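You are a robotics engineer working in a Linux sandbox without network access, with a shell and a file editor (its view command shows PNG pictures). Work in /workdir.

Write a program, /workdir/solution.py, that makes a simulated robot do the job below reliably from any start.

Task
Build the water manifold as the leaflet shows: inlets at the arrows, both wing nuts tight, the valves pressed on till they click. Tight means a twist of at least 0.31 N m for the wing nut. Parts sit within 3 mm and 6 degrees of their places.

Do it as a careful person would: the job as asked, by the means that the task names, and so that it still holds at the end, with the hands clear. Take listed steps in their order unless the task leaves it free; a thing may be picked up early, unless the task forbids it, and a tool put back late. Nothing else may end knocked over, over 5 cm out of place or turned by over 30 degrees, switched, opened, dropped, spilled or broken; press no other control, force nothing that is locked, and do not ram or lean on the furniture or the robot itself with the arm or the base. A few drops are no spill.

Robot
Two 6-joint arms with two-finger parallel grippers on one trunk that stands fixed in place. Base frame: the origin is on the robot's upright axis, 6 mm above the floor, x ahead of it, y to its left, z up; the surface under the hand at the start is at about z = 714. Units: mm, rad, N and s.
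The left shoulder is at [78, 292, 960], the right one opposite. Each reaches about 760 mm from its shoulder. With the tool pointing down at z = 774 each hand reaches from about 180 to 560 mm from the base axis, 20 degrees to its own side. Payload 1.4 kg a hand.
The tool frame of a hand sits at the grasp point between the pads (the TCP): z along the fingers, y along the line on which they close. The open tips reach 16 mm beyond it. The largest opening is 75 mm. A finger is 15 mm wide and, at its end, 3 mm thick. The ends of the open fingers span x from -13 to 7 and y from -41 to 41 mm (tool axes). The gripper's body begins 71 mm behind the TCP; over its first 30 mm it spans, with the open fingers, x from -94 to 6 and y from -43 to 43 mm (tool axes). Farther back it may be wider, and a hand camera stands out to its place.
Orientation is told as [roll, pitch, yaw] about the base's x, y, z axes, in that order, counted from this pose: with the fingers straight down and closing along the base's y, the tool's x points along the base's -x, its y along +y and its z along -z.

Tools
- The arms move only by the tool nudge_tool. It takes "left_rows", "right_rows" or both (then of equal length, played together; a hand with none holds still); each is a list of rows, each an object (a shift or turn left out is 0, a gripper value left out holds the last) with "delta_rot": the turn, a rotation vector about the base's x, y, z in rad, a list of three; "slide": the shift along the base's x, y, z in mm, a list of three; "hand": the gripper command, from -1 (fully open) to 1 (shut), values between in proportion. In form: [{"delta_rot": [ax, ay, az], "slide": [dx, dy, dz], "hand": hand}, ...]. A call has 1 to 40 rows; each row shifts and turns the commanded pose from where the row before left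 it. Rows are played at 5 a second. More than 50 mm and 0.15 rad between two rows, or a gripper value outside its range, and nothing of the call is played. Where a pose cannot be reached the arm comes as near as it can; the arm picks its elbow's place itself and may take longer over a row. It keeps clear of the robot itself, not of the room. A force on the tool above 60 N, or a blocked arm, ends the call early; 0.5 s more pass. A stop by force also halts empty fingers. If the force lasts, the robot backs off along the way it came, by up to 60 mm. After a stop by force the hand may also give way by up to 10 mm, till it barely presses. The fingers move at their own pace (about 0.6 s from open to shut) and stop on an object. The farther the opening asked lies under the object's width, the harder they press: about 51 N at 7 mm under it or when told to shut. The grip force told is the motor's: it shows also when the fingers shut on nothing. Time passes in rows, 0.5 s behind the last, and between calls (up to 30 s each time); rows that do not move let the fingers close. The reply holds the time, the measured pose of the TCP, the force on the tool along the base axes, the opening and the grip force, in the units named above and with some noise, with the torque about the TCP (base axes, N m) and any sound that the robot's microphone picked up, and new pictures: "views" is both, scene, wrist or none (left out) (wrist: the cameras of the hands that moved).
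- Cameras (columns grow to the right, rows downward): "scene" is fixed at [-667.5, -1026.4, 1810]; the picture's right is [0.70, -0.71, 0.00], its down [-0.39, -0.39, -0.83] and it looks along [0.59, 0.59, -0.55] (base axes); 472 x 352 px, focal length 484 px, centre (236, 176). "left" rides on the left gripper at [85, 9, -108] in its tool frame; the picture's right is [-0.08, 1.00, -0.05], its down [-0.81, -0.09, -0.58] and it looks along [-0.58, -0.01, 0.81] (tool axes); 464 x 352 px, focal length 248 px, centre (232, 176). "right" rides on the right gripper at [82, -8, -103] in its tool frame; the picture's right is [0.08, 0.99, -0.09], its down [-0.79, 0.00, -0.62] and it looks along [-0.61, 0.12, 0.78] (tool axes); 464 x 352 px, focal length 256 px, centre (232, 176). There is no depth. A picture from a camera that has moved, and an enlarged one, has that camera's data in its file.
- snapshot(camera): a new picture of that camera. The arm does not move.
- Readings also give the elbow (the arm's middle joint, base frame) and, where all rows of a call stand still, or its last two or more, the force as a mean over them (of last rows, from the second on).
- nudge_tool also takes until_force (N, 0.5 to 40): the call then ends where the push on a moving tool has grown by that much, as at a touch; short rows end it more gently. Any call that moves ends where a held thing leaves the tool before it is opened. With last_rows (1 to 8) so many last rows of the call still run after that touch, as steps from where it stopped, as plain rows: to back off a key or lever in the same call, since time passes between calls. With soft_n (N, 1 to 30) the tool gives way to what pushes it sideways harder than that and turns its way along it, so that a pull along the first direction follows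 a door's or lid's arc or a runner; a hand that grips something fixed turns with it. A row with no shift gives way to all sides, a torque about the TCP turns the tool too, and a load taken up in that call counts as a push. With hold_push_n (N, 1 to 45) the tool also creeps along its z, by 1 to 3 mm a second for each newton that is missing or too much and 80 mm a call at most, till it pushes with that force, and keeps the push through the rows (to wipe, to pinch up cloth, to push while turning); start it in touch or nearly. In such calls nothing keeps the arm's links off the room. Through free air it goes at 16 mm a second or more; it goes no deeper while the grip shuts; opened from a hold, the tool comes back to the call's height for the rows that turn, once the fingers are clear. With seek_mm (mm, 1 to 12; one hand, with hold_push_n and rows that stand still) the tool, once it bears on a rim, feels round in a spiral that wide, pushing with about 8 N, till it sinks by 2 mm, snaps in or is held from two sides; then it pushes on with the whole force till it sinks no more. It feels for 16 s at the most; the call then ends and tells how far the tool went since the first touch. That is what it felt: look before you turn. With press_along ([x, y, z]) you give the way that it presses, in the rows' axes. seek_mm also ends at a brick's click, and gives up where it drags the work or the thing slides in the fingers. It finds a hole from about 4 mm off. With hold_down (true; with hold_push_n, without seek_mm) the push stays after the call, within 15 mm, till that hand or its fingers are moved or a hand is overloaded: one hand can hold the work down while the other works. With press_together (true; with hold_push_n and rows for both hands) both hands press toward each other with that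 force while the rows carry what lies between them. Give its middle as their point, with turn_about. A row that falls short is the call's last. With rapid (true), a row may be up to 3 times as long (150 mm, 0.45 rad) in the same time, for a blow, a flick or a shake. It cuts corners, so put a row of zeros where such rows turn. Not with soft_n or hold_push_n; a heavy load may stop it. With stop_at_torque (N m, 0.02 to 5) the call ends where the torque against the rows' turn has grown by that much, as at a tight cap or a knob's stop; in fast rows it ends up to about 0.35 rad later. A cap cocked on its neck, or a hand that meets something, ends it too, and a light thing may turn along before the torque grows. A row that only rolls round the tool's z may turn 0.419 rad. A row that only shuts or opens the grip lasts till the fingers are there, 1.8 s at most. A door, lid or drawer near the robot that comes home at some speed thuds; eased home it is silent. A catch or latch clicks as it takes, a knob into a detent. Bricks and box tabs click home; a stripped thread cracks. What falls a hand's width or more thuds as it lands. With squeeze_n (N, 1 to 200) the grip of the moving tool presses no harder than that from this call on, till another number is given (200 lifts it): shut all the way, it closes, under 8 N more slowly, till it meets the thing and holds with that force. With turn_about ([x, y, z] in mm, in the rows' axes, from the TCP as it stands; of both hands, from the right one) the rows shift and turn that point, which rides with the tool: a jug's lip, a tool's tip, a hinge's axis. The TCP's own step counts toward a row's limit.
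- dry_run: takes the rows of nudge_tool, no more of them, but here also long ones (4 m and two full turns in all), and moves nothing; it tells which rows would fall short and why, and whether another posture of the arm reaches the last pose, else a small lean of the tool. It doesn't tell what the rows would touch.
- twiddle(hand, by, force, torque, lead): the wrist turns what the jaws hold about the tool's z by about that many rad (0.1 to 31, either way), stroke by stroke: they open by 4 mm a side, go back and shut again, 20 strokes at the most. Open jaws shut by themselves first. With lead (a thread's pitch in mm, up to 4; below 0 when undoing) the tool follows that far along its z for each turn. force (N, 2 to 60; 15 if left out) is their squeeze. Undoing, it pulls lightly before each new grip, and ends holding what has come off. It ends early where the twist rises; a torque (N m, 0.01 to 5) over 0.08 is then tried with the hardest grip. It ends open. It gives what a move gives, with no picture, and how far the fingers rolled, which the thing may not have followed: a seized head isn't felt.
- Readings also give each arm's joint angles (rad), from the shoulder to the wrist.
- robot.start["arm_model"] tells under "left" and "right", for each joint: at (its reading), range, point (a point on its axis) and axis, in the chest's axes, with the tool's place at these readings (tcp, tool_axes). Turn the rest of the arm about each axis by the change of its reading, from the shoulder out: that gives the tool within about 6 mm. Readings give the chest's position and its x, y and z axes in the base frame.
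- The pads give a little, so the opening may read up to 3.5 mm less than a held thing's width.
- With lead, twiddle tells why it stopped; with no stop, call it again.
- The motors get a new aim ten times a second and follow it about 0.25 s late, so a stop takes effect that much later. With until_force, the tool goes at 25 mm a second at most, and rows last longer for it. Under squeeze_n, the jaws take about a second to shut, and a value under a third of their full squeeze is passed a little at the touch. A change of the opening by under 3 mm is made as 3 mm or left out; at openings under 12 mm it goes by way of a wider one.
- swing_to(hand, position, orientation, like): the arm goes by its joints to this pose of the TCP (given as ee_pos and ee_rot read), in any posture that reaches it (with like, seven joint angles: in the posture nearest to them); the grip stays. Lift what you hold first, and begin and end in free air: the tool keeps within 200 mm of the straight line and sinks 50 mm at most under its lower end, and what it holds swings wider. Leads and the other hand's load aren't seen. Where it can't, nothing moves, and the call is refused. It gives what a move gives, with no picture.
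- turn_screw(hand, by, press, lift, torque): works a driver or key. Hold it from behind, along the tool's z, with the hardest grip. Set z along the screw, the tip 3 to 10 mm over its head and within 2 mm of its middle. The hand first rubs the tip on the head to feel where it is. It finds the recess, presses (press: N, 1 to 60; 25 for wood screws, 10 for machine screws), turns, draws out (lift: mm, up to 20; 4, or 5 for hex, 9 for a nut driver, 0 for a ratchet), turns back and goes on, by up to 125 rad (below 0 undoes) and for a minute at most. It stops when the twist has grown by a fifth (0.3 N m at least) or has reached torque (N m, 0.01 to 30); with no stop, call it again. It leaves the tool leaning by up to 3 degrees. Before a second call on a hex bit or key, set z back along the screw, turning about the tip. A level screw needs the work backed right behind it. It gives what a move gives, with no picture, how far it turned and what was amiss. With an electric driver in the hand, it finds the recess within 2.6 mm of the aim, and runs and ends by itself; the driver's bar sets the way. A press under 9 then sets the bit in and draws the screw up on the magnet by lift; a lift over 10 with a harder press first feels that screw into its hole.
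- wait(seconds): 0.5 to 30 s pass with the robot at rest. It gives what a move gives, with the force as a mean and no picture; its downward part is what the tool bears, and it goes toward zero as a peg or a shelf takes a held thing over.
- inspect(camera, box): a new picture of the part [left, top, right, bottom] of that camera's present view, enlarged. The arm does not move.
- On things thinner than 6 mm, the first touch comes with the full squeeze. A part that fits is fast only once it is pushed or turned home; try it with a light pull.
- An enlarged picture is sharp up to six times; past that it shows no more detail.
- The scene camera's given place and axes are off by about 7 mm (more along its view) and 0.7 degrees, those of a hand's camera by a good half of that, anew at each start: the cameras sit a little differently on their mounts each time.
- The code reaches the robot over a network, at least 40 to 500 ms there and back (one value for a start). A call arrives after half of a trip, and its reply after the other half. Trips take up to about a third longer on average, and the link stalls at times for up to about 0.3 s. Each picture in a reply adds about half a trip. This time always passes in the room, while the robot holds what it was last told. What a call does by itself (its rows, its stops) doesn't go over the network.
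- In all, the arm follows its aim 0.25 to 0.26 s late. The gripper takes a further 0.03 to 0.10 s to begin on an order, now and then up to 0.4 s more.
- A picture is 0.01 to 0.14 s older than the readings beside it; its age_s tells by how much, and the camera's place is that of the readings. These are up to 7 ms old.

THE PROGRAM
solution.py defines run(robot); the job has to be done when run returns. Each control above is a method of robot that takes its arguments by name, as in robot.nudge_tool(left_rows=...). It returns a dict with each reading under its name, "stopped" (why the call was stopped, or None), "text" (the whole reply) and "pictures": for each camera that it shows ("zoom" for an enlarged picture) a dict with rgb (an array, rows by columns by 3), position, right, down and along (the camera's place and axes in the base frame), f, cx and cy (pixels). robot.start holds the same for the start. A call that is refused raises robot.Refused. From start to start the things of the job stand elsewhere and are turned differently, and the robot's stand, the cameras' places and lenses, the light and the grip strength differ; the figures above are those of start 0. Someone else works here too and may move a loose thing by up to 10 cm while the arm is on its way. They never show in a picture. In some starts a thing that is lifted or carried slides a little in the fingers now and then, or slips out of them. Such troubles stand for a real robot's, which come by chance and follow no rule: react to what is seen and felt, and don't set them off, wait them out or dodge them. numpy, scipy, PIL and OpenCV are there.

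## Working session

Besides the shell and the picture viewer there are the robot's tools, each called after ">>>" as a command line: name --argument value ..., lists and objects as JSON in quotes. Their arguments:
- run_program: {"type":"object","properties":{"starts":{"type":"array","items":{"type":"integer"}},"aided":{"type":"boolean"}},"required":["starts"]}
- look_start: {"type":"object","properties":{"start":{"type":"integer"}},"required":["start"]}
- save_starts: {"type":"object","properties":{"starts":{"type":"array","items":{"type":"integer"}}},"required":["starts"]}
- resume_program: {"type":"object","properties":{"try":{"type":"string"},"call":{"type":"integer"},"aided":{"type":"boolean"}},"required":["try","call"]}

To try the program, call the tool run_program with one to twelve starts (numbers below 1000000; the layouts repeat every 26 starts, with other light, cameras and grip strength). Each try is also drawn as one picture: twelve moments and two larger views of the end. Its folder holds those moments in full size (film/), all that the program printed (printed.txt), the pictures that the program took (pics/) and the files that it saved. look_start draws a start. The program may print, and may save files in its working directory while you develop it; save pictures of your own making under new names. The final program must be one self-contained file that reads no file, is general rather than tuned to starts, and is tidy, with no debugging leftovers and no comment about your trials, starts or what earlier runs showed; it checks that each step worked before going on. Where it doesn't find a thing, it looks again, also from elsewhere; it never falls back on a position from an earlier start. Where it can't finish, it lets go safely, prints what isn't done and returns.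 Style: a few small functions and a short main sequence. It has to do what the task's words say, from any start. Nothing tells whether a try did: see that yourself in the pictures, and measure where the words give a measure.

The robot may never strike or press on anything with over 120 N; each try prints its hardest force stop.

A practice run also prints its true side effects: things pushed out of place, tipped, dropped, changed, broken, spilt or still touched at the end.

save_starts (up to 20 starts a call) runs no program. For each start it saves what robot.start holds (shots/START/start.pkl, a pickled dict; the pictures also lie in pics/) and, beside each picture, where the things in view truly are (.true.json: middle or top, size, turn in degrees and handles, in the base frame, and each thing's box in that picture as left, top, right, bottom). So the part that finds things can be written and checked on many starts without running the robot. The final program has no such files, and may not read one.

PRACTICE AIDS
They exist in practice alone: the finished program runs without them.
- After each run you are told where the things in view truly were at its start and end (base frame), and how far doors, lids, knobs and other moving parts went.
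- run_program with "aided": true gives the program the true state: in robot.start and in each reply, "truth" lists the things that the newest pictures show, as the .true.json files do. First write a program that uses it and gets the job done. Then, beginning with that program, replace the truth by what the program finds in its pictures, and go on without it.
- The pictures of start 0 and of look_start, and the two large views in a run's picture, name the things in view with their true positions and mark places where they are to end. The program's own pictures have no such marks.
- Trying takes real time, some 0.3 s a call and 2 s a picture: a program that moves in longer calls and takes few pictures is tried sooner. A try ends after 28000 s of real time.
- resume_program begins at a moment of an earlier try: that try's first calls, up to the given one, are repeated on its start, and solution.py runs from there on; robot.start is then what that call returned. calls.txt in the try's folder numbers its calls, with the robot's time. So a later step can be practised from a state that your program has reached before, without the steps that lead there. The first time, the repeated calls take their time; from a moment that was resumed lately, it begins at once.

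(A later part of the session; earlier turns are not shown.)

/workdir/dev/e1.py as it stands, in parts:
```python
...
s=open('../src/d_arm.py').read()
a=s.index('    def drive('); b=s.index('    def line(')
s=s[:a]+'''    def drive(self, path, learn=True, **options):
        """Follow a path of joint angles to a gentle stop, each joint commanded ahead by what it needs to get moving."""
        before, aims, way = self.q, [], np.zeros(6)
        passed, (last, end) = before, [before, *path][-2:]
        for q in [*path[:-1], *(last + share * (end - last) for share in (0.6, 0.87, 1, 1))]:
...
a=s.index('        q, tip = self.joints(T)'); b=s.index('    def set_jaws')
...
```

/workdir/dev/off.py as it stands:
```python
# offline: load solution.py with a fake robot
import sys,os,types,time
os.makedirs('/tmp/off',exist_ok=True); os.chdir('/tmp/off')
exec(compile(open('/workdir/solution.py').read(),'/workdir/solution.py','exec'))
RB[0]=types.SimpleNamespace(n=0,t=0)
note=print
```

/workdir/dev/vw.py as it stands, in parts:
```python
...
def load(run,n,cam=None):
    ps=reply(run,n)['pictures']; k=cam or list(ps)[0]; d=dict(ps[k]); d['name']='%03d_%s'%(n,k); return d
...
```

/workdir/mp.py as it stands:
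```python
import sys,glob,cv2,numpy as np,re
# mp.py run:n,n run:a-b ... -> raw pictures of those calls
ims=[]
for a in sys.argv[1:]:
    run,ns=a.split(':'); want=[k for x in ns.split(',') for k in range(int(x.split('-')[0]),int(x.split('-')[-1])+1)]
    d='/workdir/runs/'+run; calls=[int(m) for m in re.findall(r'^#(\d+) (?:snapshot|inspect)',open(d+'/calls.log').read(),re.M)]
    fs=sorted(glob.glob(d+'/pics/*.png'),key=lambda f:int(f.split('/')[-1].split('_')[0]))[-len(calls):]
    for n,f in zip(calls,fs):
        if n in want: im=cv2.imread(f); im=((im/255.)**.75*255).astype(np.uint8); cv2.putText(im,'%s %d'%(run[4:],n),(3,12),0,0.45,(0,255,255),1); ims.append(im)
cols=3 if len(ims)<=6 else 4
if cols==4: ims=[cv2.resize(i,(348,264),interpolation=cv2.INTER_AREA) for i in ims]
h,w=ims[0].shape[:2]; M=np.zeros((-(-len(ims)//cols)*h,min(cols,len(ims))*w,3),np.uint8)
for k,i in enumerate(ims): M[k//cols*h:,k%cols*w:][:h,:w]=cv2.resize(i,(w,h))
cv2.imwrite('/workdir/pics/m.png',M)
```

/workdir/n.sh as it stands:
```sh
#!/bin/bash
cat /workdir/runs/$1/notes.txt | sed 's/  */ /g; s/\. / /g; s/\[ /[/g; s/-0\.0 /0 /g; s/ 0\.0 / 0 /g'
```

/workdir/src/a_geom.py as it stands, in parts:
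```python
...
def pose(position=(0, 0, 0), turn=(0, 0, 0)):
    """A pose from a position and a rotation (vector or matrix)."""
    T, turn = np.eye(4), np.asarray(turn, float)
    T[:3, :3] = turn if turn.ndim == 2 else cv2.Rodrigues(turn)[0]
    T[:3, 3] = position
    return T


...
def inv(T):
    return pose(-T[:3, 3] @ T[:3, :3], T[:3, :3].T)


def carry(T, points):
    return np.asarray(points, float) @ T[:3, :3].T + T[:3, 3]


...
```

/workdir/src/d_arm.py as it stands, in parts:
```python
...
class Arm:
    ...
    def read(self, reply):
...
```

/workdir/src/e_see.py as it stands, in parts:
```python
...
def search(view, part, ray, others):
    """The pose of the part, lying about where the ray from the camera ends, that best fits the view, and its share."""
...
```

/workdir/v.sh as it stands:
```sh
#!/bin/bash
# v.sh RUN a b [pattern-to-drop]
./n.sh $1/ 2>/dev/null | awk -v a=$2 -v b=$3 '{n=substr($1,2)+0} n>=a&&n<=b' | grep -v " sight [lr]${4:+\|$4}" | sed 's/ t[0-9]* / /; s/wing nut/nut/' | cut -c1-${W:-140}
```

View /workdir/pics/m.png

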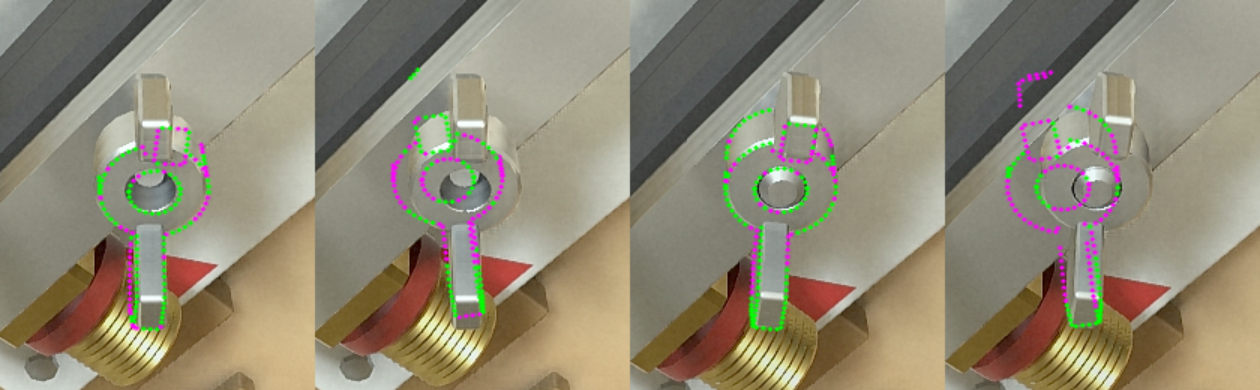

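```bash
cd /workdir; ./v.sh 037_start5 50 110 "plan\|search" | head -30; echo; ./v.sh 037_start12 55 75 "plan\|found"; ./n.sh 037_start12 | grep " sight [lr]" | awk '{gsub(/[\[\]]/,""); if($5*$5+$6*$6>16) print}' | head -12; python3 mp.py 037_start5:58,60,61,62,87,88,90,93
```

```text
#57 found [('blue bar', '[-7.6 -205.6 0.3 0.4 -0.2 -0.1]'), ('red bar', '[-8.3 205.5 0.3 -0.6 0.1 -0.2]'), ('strap', '[47.9 -263.7 1.9 -2.5 
#61 refit red bar None d None 0.50
#62 refit red valve None d None 0.17
#66 take red bar None
#75 refit red bar [-6.8 207.0 2.0 0.1 -0.1 -0.1] d [2.8 1.4 1.2 0.5 -0.6 -0.1] 0.79
#83 take red bar ('right', '[-4.9 0 15.6 -180.0 40.3 179.8]', 30.0, 29.9, '[-21.5 205.1 24.8 -179.6 37.4 -179.6]')
#85 refit red bar [-18.9 202.9 8.8 -2.0 1.8 0.3] d [0.2 -1.2 2.3 -1.5 -1.5 -0.1] 0.68
#85 dest [42.0 0 22.8 0 0.0 90.0] -1 0.0
#87 sight failed
#88 refit red bar None d None 0.18
#88 dest [42.0 0 22.8 0 0.0 90.0] -1 0.0
#90 sight failed
#91 refit red bar None d None 0.18
#91 dest [42.0 0 22.8 0 0.0 90.0] -1 0.0
#93 sight failed
#94 refit red bar None d None 0.21
#94 dest [42.0 0 22.8 0 0.0 90.0] -1 0.0
#96 sight failed
#97 refit red bar None d None 0.20
#104 wiggle [43.6 1.8 49.5 -0.5 -1.1 90.2]
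#106 wiggle [43.7 0.8 49.4 -0.3 -1.2 90.0]
#107 lower [2.5 0.7 26.9 1.2 -0.4 -0.1] [-11.5 -2.6 -1 ]
#109 sight failed
#110 refit red bar None d None 0.24

#56 refit red bar [-7.6 205.5 1.7 -0.3 0.1 0.1] d [0.7 -0.1 0.7 -0.1 -0.5 0.3] 0.78
#64 take red bar ('right', '[-5.5 0 17.2 179.9 45.0 179.9]', 30.0, 29.8, '[-25.6 193.4 31.1 -175.0 41.3 -175.7]')
#66 refit red bar None d None 0.23
#66 dest [42.0 0 22.8 0 0.0 90.0] -1 0.0
#69 refit red bar [25.5 -5.1 45.6 3.4 8.4 89.3] d [0.9 0.5 -9.8 -5.3 0.3 -0.6] 0.70
#69 dest [42.0 0 22.8 0 0.0 90.0] -1 0.0
#72 refit red bar [37.6 -4.0 61.4 1.2 1.6 89.8] d [0.0 0.6 0.2 0.1 0 0.0] 0.61
#72 dest [42.0 0 22.8 0 0.0 90.0] -1 0.0
#75 refit red bar [38.8 0.4 50.9 0.9 0.7 90.0] d [0.2 1.3 0 -0.1 -0.3 -0.1] 0.63
#68 t154 sight right 7.9 -2.4 -3.8 0.8 0.3 -0.2
#93 t186 sight right -2.7 -3.3 1.2 0.5 0.9 0.5
#108 t208 sight right -0.4 -4.6 -1.8 0.5 0.6 0.1
#145 t272 sight left 6.3 -6.9 2.7 -0.5 0.9 -1.5
#288 t480 sight left -6.5 -0.2 1.8 0.1 1.0 -0.6
#299 t492 sight left -0.6 4.3 2.0 0.6 -0.2 0.3
#316 t516 sight left -1.7 5.9 -0.5 0.1 0.5 0.1
#341 t554 sight left 7.3 0.4 0.3 0.4 0.4 0.1
```

```bash
cd /workdir; for x in "1 231" "1 280" "2 594" "6 270" "7 97" "8 206" "8 222" "10 856" "12 267" "12 319"; do set -- $x; echo "== $1 $2: $(grep "^#$2 " runs/037_start$1/calls.log | cut -c1-80)"; W=125 ./v.sh 037_start$1 $(($2-7)) $2 "plan\|dest\|sight" | tail -3; done
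```

```text
== 1 231: #231 nudge_tool {'right_rows': 6}
#231 TEXT stopped in row 4 (right hand): the held thing left the tool []
== 1 280: #280 nudge_tool {'left_rows': 6}
#275 refit nut [-95.6 442.6 28.4 86.8 -5.9 107.6] d [-5.9 -2.0 -1.1 0.2 -0.9 -0.4] 0.80
#278 refit nut [-90.9 287.9 39.7 15.4 -2.5 111.1] d [0 0.1 0.5 1.2 -0.5 2.3] 0.84
#280 TEXT stopped in row 6 (left hand): the held thing left the tool []
== 2 594: #594 nudge_tool {'left_rows': 6}
#594 TEXT stopped in row 4 (left hand): the held thing left the tool []
== 6 270: #270 nudge_tool {'right_rows': 6}
#270 TEXT stopped in row 6 (right hand): the held thing left the tool []
== 7 97: #97 nudge_tool {'left_rows': 21}
#94 take red bar ('left', '[6.0 0 19.5 179.7 29.9 -0.1]', 30.0, 29.7, '[-158.5 449.6 46.5 -178.6 30.2 90.9]')
#96 refit red bar [-160.2 444.8 25.8 1.3 0.6 89.1] d [-1.2 1.3 -1.3 -0.3 -0.1 -1.0] 0.71
#97 TEXT stopped in row 6 (left hand): the held thing left the tool []
== 8 206: #206 nudge_tool {'right_rows': 6}
#206 TEXT stopped in row 6 (right hand): the held thing left the tool []
== 8 222: #222 nudge_tool {'right_rows': 6}
#215 refit strap [13.1 -266.4 7.0 -0.6 -3.2 -175.9] d [-8.7 -3.4 1.5 -0.2 -1.3 -0.6] 0.99
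#222 TEXT stopped in row 6 (right hand): the held thing left the tool []
== 10 856: #856 nudge_tool {'right_rows': 40}
#853 take red valve ('right', '[1.4 -1.4 52.1 -179.1 -9.5 134.9]', 23.8, 23.1, '[-169.3 101.3 76.8 -178.5 -9.3 122.0]')
#855 refit red valve [-170.3 101.1 24.3 -0.4 2.1 -12.4] d [-1.4 0.5 -0.1 0.8 1.8 0.8] 0.96
#856 TEXT stopped in row 13 (right hand): the held thing left the tool []
== 12 267: #267 nudge_tool {'right_rows': 4}
#261 refit nut [-104.0 -282.5 48.0 86.0 -6.9 16.0] d [0.6 0.1 0.1 0.3 -1.5 -3.6] 0.66
#264 refit nut None d None 0.55
#267 TEXT stopped in row 3 (right hand): the held thing left the tool []
== 12 319: #319 nudge_tool {'left_rows': 5}
#314 refit nut [-83.5 340.4 53.4 91.0 -16.2 76.1] d [-0.1 -0.3 0.3 -1.4 0.6 1.5] 0.85
#317 refit nut [-41.7 273.7 44.9 29.4 -6.7 46.1] d [-0.1 0 0.3 0 0.2 0.8] 0.78
#319 TEXT stopped in row 5 (left hand): the held thing left the tool []
```

```bash
cd /workdir; for x in "1 221-231" "1 279-280" "2 590-594" "6 266-270" "8 202-206" "8 216-222" "12 265-267" "12 318-319"; do set -- $x; echo "== $1: $(./v.sh 037_start$1 $((${2%-*}-8)) ${2#*-} | grep 'refit\|dest' | tail -1 | cut -c1-70)"; python3 - $1 $2 <<'EOF'
import sys,re
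t=open('/workdir/runs/037_start%s/calls.log'%sys.argv[1]).read(); a,b=map(int,sys.argv[2].split('-'))
for blk in t.split('\n#')[0:]:
    m=re.match(r'#?(\d+) nudge_tool \{\'(\w+)_rows\': (\d+)(.*)\}',blk)
    if m and max(a,b-3)<=int(m[1])<=b:
        g=lambda k:re.search(m[2]+'_'+k+': (.*)',blk)[1].replace(',','')
        print(m[1],m[3],m[4][-4:],g('ee_pos'),'F',g('contact_force'),'o',g('opening'),g('gripper_force'))
EOF
done
```

```text
== 1: #222 refit nut [-116.7 -271.7 5.3 89.5 1.6 -33.5] d [1.5 -4.2 -2.4 0.4
228 2  [388.6 -370.1 741.8] F [0.3 -0.9 -0.3] o 59.8 0.0
229 5  [389.0 -370.3 739.8] F [-2.4 2.0 4.7] o 59.8 0.1
230 1 : 12 [391.9 -371.4 739.6] F [-1.0 0.7 3.5] o 33.8 13.6
231 6  [386.2 -369.4 767.2] F [1.2 -0.9 -1.7] o 13.8 0.1
== 1: #278 dest [-81.1 280.0 1.3 15.0 0 108.8] 165 3.3
279 7  [386.0 188.6 761.2] F [0.3 -1.3 2.1] o 34.5 9.0
280 6  [387.8 186.6 753.8] F [0.2 -0.2 0.3] o 13.8 14.7
== 2: #585 refit nut [-85.5 292.0 6.0 89.0 -13.5 152.3] d [-0.8 1.7 -1.3 -1.
591 2  [355.3 176.1 754.1] F [3.6 1.0 -0.2] o 59.8 0.2
592 4  [355.1 175.2 753.4] F [-4.2 1.0 5.8] o 59.8 0.0
593 1 : 12 [356.2 174.1 753.6] F [-2.6 -0.4 4.5] o 34.2 14.4
594 6  [351.2 176.4 782.3] F [0.2 1.0 -0.8] o 16.6 0.1
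== 6: #262 refit nut [-60.6 -275.5 5.0 84.9 1.4 135.4] d [0.6 -1.6 -2.3 3.3 
267 2  [398.5 -249.0 748.8] F [-0.3 -1.7 1.5] o 60.1 0.1
268 5  [399.2 -250.0 748.6] F [-2.1 -0.4 3.3] o 60.1 0.0
269 1 : 12 [399.2 -250.6 748.5] F [-1.1 0.6 4.1] o 34.4 14.9
270 6  [395.2 -251.7 788.5] F [2.3 0.1 -2.2] o 19.7 0.0
== 8: #198 refit strap [16.1 -269.0 3.5 0.9 -5.3 -171.8] d [1.2 -2.2 -2.7 1.
203 2  [460.8 -291.4 760.5] F [2.5 0.4 -2.1] o 39.8 0.0
204 2  [459.0 -291.3 759.2] F [-5.1 0.3 1.4] o 39.8 0.1
205 1  200 [461.1 -290.6 758.5] F [-5.9 -0.8 1.6] o 15.2 58.3
206 6  [461.1 -290.7 805.7] F [-0.1 0.3 -1.3] o 0.0 45.1
== 8: #215 refit strap [13.1 -266.4 7.0 -0.6 -3.2 -175.9] d [-8.7 -3.4 1.5 -
219 2  [458.8 -288.5 762.4] F [-3.5 -0.4 0.2] o 39.5 0.0
220 2  [459.3 -288.3 763.9] F [1.3 -0.6 -1.5] o 39.5 0.1
221 1  200 [459.2 -288.5 764.0] F [1.0 -0.2 -0.1] o 15.0 58.0
222 6  [461.2 -289.7 814.7] F [-0.8 -0.1 -1.8] o 0.0 44.6
== 12: #264 dest [-46.6 -406.1 -13.7 14.4 -4.3 23.2] 23 3.3
265 7  [401.3 -407.2 750.2] F [0.8 0.5 2.1] o 34.3 7.8
266 6  [400.3 -407.7 744.0] F [-0.2 -0.1 2.7] o 34.2 7.2
267 4  [404.0 -408.0 744.0] F [-1.2 1.2 3.0] o 13.4 14.6
== 12: #317 dest [-40.0 275.2 3.1 28.9 -8.3 45.1] 397 4.3
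318 7  [383.3 268.2 763.8] F [0.2 -0.2 1.9] o 34.3 13.9
319 5  [381.9 265.7 758.8] F [0.0 0.2 0.8] o 16.9 0.1
```

```bash
cd /workdir; cat > dev/an24.py <<'EOF'
exec(open('/workdir/dev/off.py').read())
import re,glob
P=lambda s:(lambda v:pose(v[:3],Rotation.from_euler('xyz',v[3:],degrees=True).as_matrix()))(np.array(s.split(),float))
rows=[]
for d in sorted(glob.glob('/workdir/runs/%s_*'%sys.argv[1])):
  R={r['n']:r for r in pickle.load(open(d+'/d/rec.pkl','rb'))}; L=[l for l in open(d+'/notes.txt').read().split('\n') if l.startswith('#')]
  fits=[(int(l.split()[0][1:]),P(m[1])) for l in L for m in [re.search(r'refit wing nut \[(.*?)\]',l)] if m]; slips=[int(l.split()[0][1:]) for l in L if 'left the tool' in l]
  for n,r in R.items():
    if 5<r['o'].get('squeeze_n',0)<40 and r['tool'][2,3]<50:
      T0=[T for k,T in fits if k<n][-1]; a=carry(inv(r['tool'])@T0,[(17.9,0,12),(-17.9,0,12)]); a=a[np.argsort(a[:,1])]
      nx=[(k,T) for k,T in fits if n<k<n+6]; s=[k-n for k in slips if n<k<n+16]; b=''
      if nx and not(s and s[0]==1): b=carry(inv(R[max(k for k in R if k<nx[0][0])]['tool'])@nx[0][1],[(17.9,0,12),(-17.9,0,12)]); b=b[np.argsort(b[:,1])]; b='x %5.1f %5.1f z %4.1f %4.1f'%(*b[:,0],*b[:,2])
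      rows.append((np.degrees(np.arcsin(-r['tool'][2,0])),'%s %4d'%(d[-2:],n)+' x %5.1f %5.1f y %4.1f z %4.1f %4.1f'%(*a[:,0],a[:,1].mean(),*a[:,2])+' | %s %s'%(b,s or '')))
for l,t in sorted(rows): print('%3.0f'%l,t)
EOF
python3 dev/an24.py 037
```

```text
-37 t4  214 x  -4.2  -7.4 y -2.0 z  9.3 13.7 | x  -3.1  -6.6 z 10.1 15.7 
-36 12  258 x  -8.7  -6.9 y  0.9 z 13.1 10.7 | x  -8.0  -7.6 z 14.0  9.5 [9]
-36 t2  225 x  -8.8  -4.6 y -1.6 z 16.1 11.3 | x  -9.6  -4.5 z 18.2 10.8 
-36 t1  230 x  -2.6  -4.0 y -4.7 z  9.1 10.6 |  [1]
-36 t2  593 x  -5.7  -0.7 y  3.4 z 15.4  8.4 |  [1]
-36 t3  480 x  -1.2  -6.8 y  2.0 z  6.3 14.9 | x  -1.7  -7.2 z  7.7 14.8 
-35 t8  267 x  -5.5  -3.7 y -1.7 z 16.0 13.6 | x  -6.3  -3.5 z 17.6 14.5 
-35 t6  308 x  -5.4  -1.6 y -2.2 z 14.8 10.0 | x  -4.9   0.4 z 14.4 10.1 
-31 t1  272 x  -9.9  -7.8 y -0.7 z 11.6  8.4 | x  -4.8  -3.0 z 15.5 12.3 [8]
-30 11  246 x  -1.0  -4.9 y  0.6 z 10.0 15.8 | x  -0.0  -4.5 z  9.9 16.4 
-30 10  281 x  -4.4   0.4 y -0.3 z 14.3  6.8 | x  -4.1   1.4 z 14.0  7.0 
-30 t2  622 x  -4.6  -0.4 y  0.9 z 15.8  9.1 | x  -5.3   0.5 z 15.1  6.9 
-30 t3  245 x  -0.4  -4.4 y -0.2 z  9.5 15.7 | x   0.2  -3.6 z  8.4 14.6 
-21 12  311 x  -4.7  -0.9 y -0.7 z 15.1  4.8 | x  -4.9  -0.5 z 14.2  5.1 [8]
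-20 t6  269 x  -1.9  -2.3 y  0.9 z 10.9 11.6 |  [1]
-20 10  538 x  -1.6   2.0 y  0.1 z 15.5  6.1 | x  -1.4   2.6 z 16.1  5.7 
  0 10  520 x  -0.1   0.4 y  0.1 z 13.1  2.5 |  
  1 t1  246 x   4.2   4.2 y -0.7 z  8.4  9.8 | x   4.3   3.7 z 10.2  8.3 
 14 12  286 x   0.8  -1.6 y -4.1 z 17.0  7.4 | x  -3.8  -2.5 z 17.6  7.0 
 16 t9  544 x   1.2   4.5 y  2.0 z  3.7 16.0 |  
 21 t9  558 x   2.1   5.0 y  1.1 z  5.3 14.6 | x   1.9   4.8 z  5.6 15.2 
```

```bash
cd /workdir; for x in "1 577" "6 53" "9 970" "10 859" "11 441" "12 913"; do set -- $x; echo "== $1"; ./v.sh 037_start$1 $(($2-4)) $2 "sight\|take" | awk '!s[$0]++' | head -5; done; python3 mp.py 037_start11:440,441 037_start9:969,970 037_start10:858,859 037_start12:912,913; cp pics/m.png pics/m1.png; ./n.sh 037_start9 | grep "search blue valve.* 0\.[89]. vis"; ./n.sh 037_start12 | grep "search red valve.* 0\.[89]. vis"; ./n.sh 037_start11 | grep "search wing.* 0\.[789]. vis";  ./n.sh 037_start10 | grep "search red v.* 0\.[789]. vis"
```

```text
== 1
#573 search nut [-240.8 -383.3 -4.6 94.7 24.5 100.3] 0.33 vis 1.00
#574 search nut [-144.9 -325.1 -18.2 0.8 -1.3 -62.2] 0.83 vis 1.00
#575 search nut [-275.6 -378.5 -6.5 115.8 16.1 61.0] 0.42 vis 0.56
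#576 search nut [-236.6 -2.9 -7.2 89.8 -15.9 -80.2] 0.37 vis 0.87
#577 search nut [-242.4 -86.7 -8.4 84.2 -0.1 -136.3] 0.33 vis 0.91
== 6
#49 search red bar [-8.3 205.3 2.1 -0.8 0.2 -0.2] 0.83 vis 0.89
#50 search red valve [-7.7 329.9 13.7 87.7 18.3 24.7] 0.92 vis 1.00
#51 search red valve [131.6 382.8 -1.2 87.8 15.0 -90.6] 0.95 vis 0.91
#52 search strap [42.9 253.6 3.4 -8.7 -2.5 9.6] 0.99 vis 1.00
#53 search nut [-106.4 313.3 3.9 85.8 4.1 -107.7] 0.87 vis 0.95
== 9
#970 refit blue valve [-41.9 -44.5 58.2 0.2 0.6 179.9] d [0 0.1 0.6 -0.2 -0.6 0.1] 1.00
#970 FITTED blue valve
#970 plan blue valve [116.0 -336.3 19.1 115.2 2.7 117.0] inf
#970 CRASH Trouble('a blue valve could not be fitted') 
== 10
#855 refit red valve [-170.3 101.1 24.3 -0.4 2.1 -12.4] d [-1.4 0.5 -0.1 0.8 1.8 0.8] 0.96
#855 dest [42.0 -45.0 58.5 0 0.0 180.0] -2 0.0
#856 TEXT stopped in row 13 (right hand): the held thing left the tool []
#859 plan red valve [18.7 325.1 10.9 88.7 0.3 22.8] inf
#859 CRASH Trouble('a red valve could not be fitted') 
== 11
#437 stroke 90>-84 0.75 14.0 z 62.2
#440 FITTED nut
#440 plan nut [-32.6 366.8 -7.4 88.0 20.8 -152.6] inf
#441 plan nut [-32.6 366.8 -7.4 88.0 20.8 -152.6] inf
#441 CRASH Trouble('a nut could not be fitted') 
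== 12
#913 refit red valve [42.8 45.0 59.2 0.4 -0.9 -178.5] d [-0.3 -0.1 1.2 -0.3 1.2 1.5] 0.95
#913 FITTED red valve
#913 plan red valve [143.7 333.6 -2.2 -87.1 -40.1 175.2] inf
#913 CRASH Trouble('a red valve could not be fitted') 
#36 t75 search blue valve [34.5 -322.4 2.1 0.1 -0.1 179.6] 0.97 vis 1.00
#37 t75 search blue valve [116.0 -336.3 22.2 115.2 2.7 117.0] 0.84 vis 1.00
#49 t113 search red valve [143.7 333.6 -2.2 -87.1 -40.1 175.2] 0.87 vis 0.89
#50 t113 search red valve [3.1 372.3 11.2 87.3 23.2 53.9] 0.81 vis 1.00
#38 t84 search wing nut [-87.7 -290.5 7.5 90.5 5.7 -165.3] 0.97 vis 1.00
#56 t119 search wing nut [-32.6 366.8 -11.0 88.0 20.8 -152.6] 0.94 vis 1.00
#48 t117 search red valve [18.7 325.1 10.6 88.7 0.3 22.8] 0.79 vis 1.00
#57 t137 search red valve [63.7 369.5 -3.2 88.8 18.2 146.6] 0.88 vis 1.00
```

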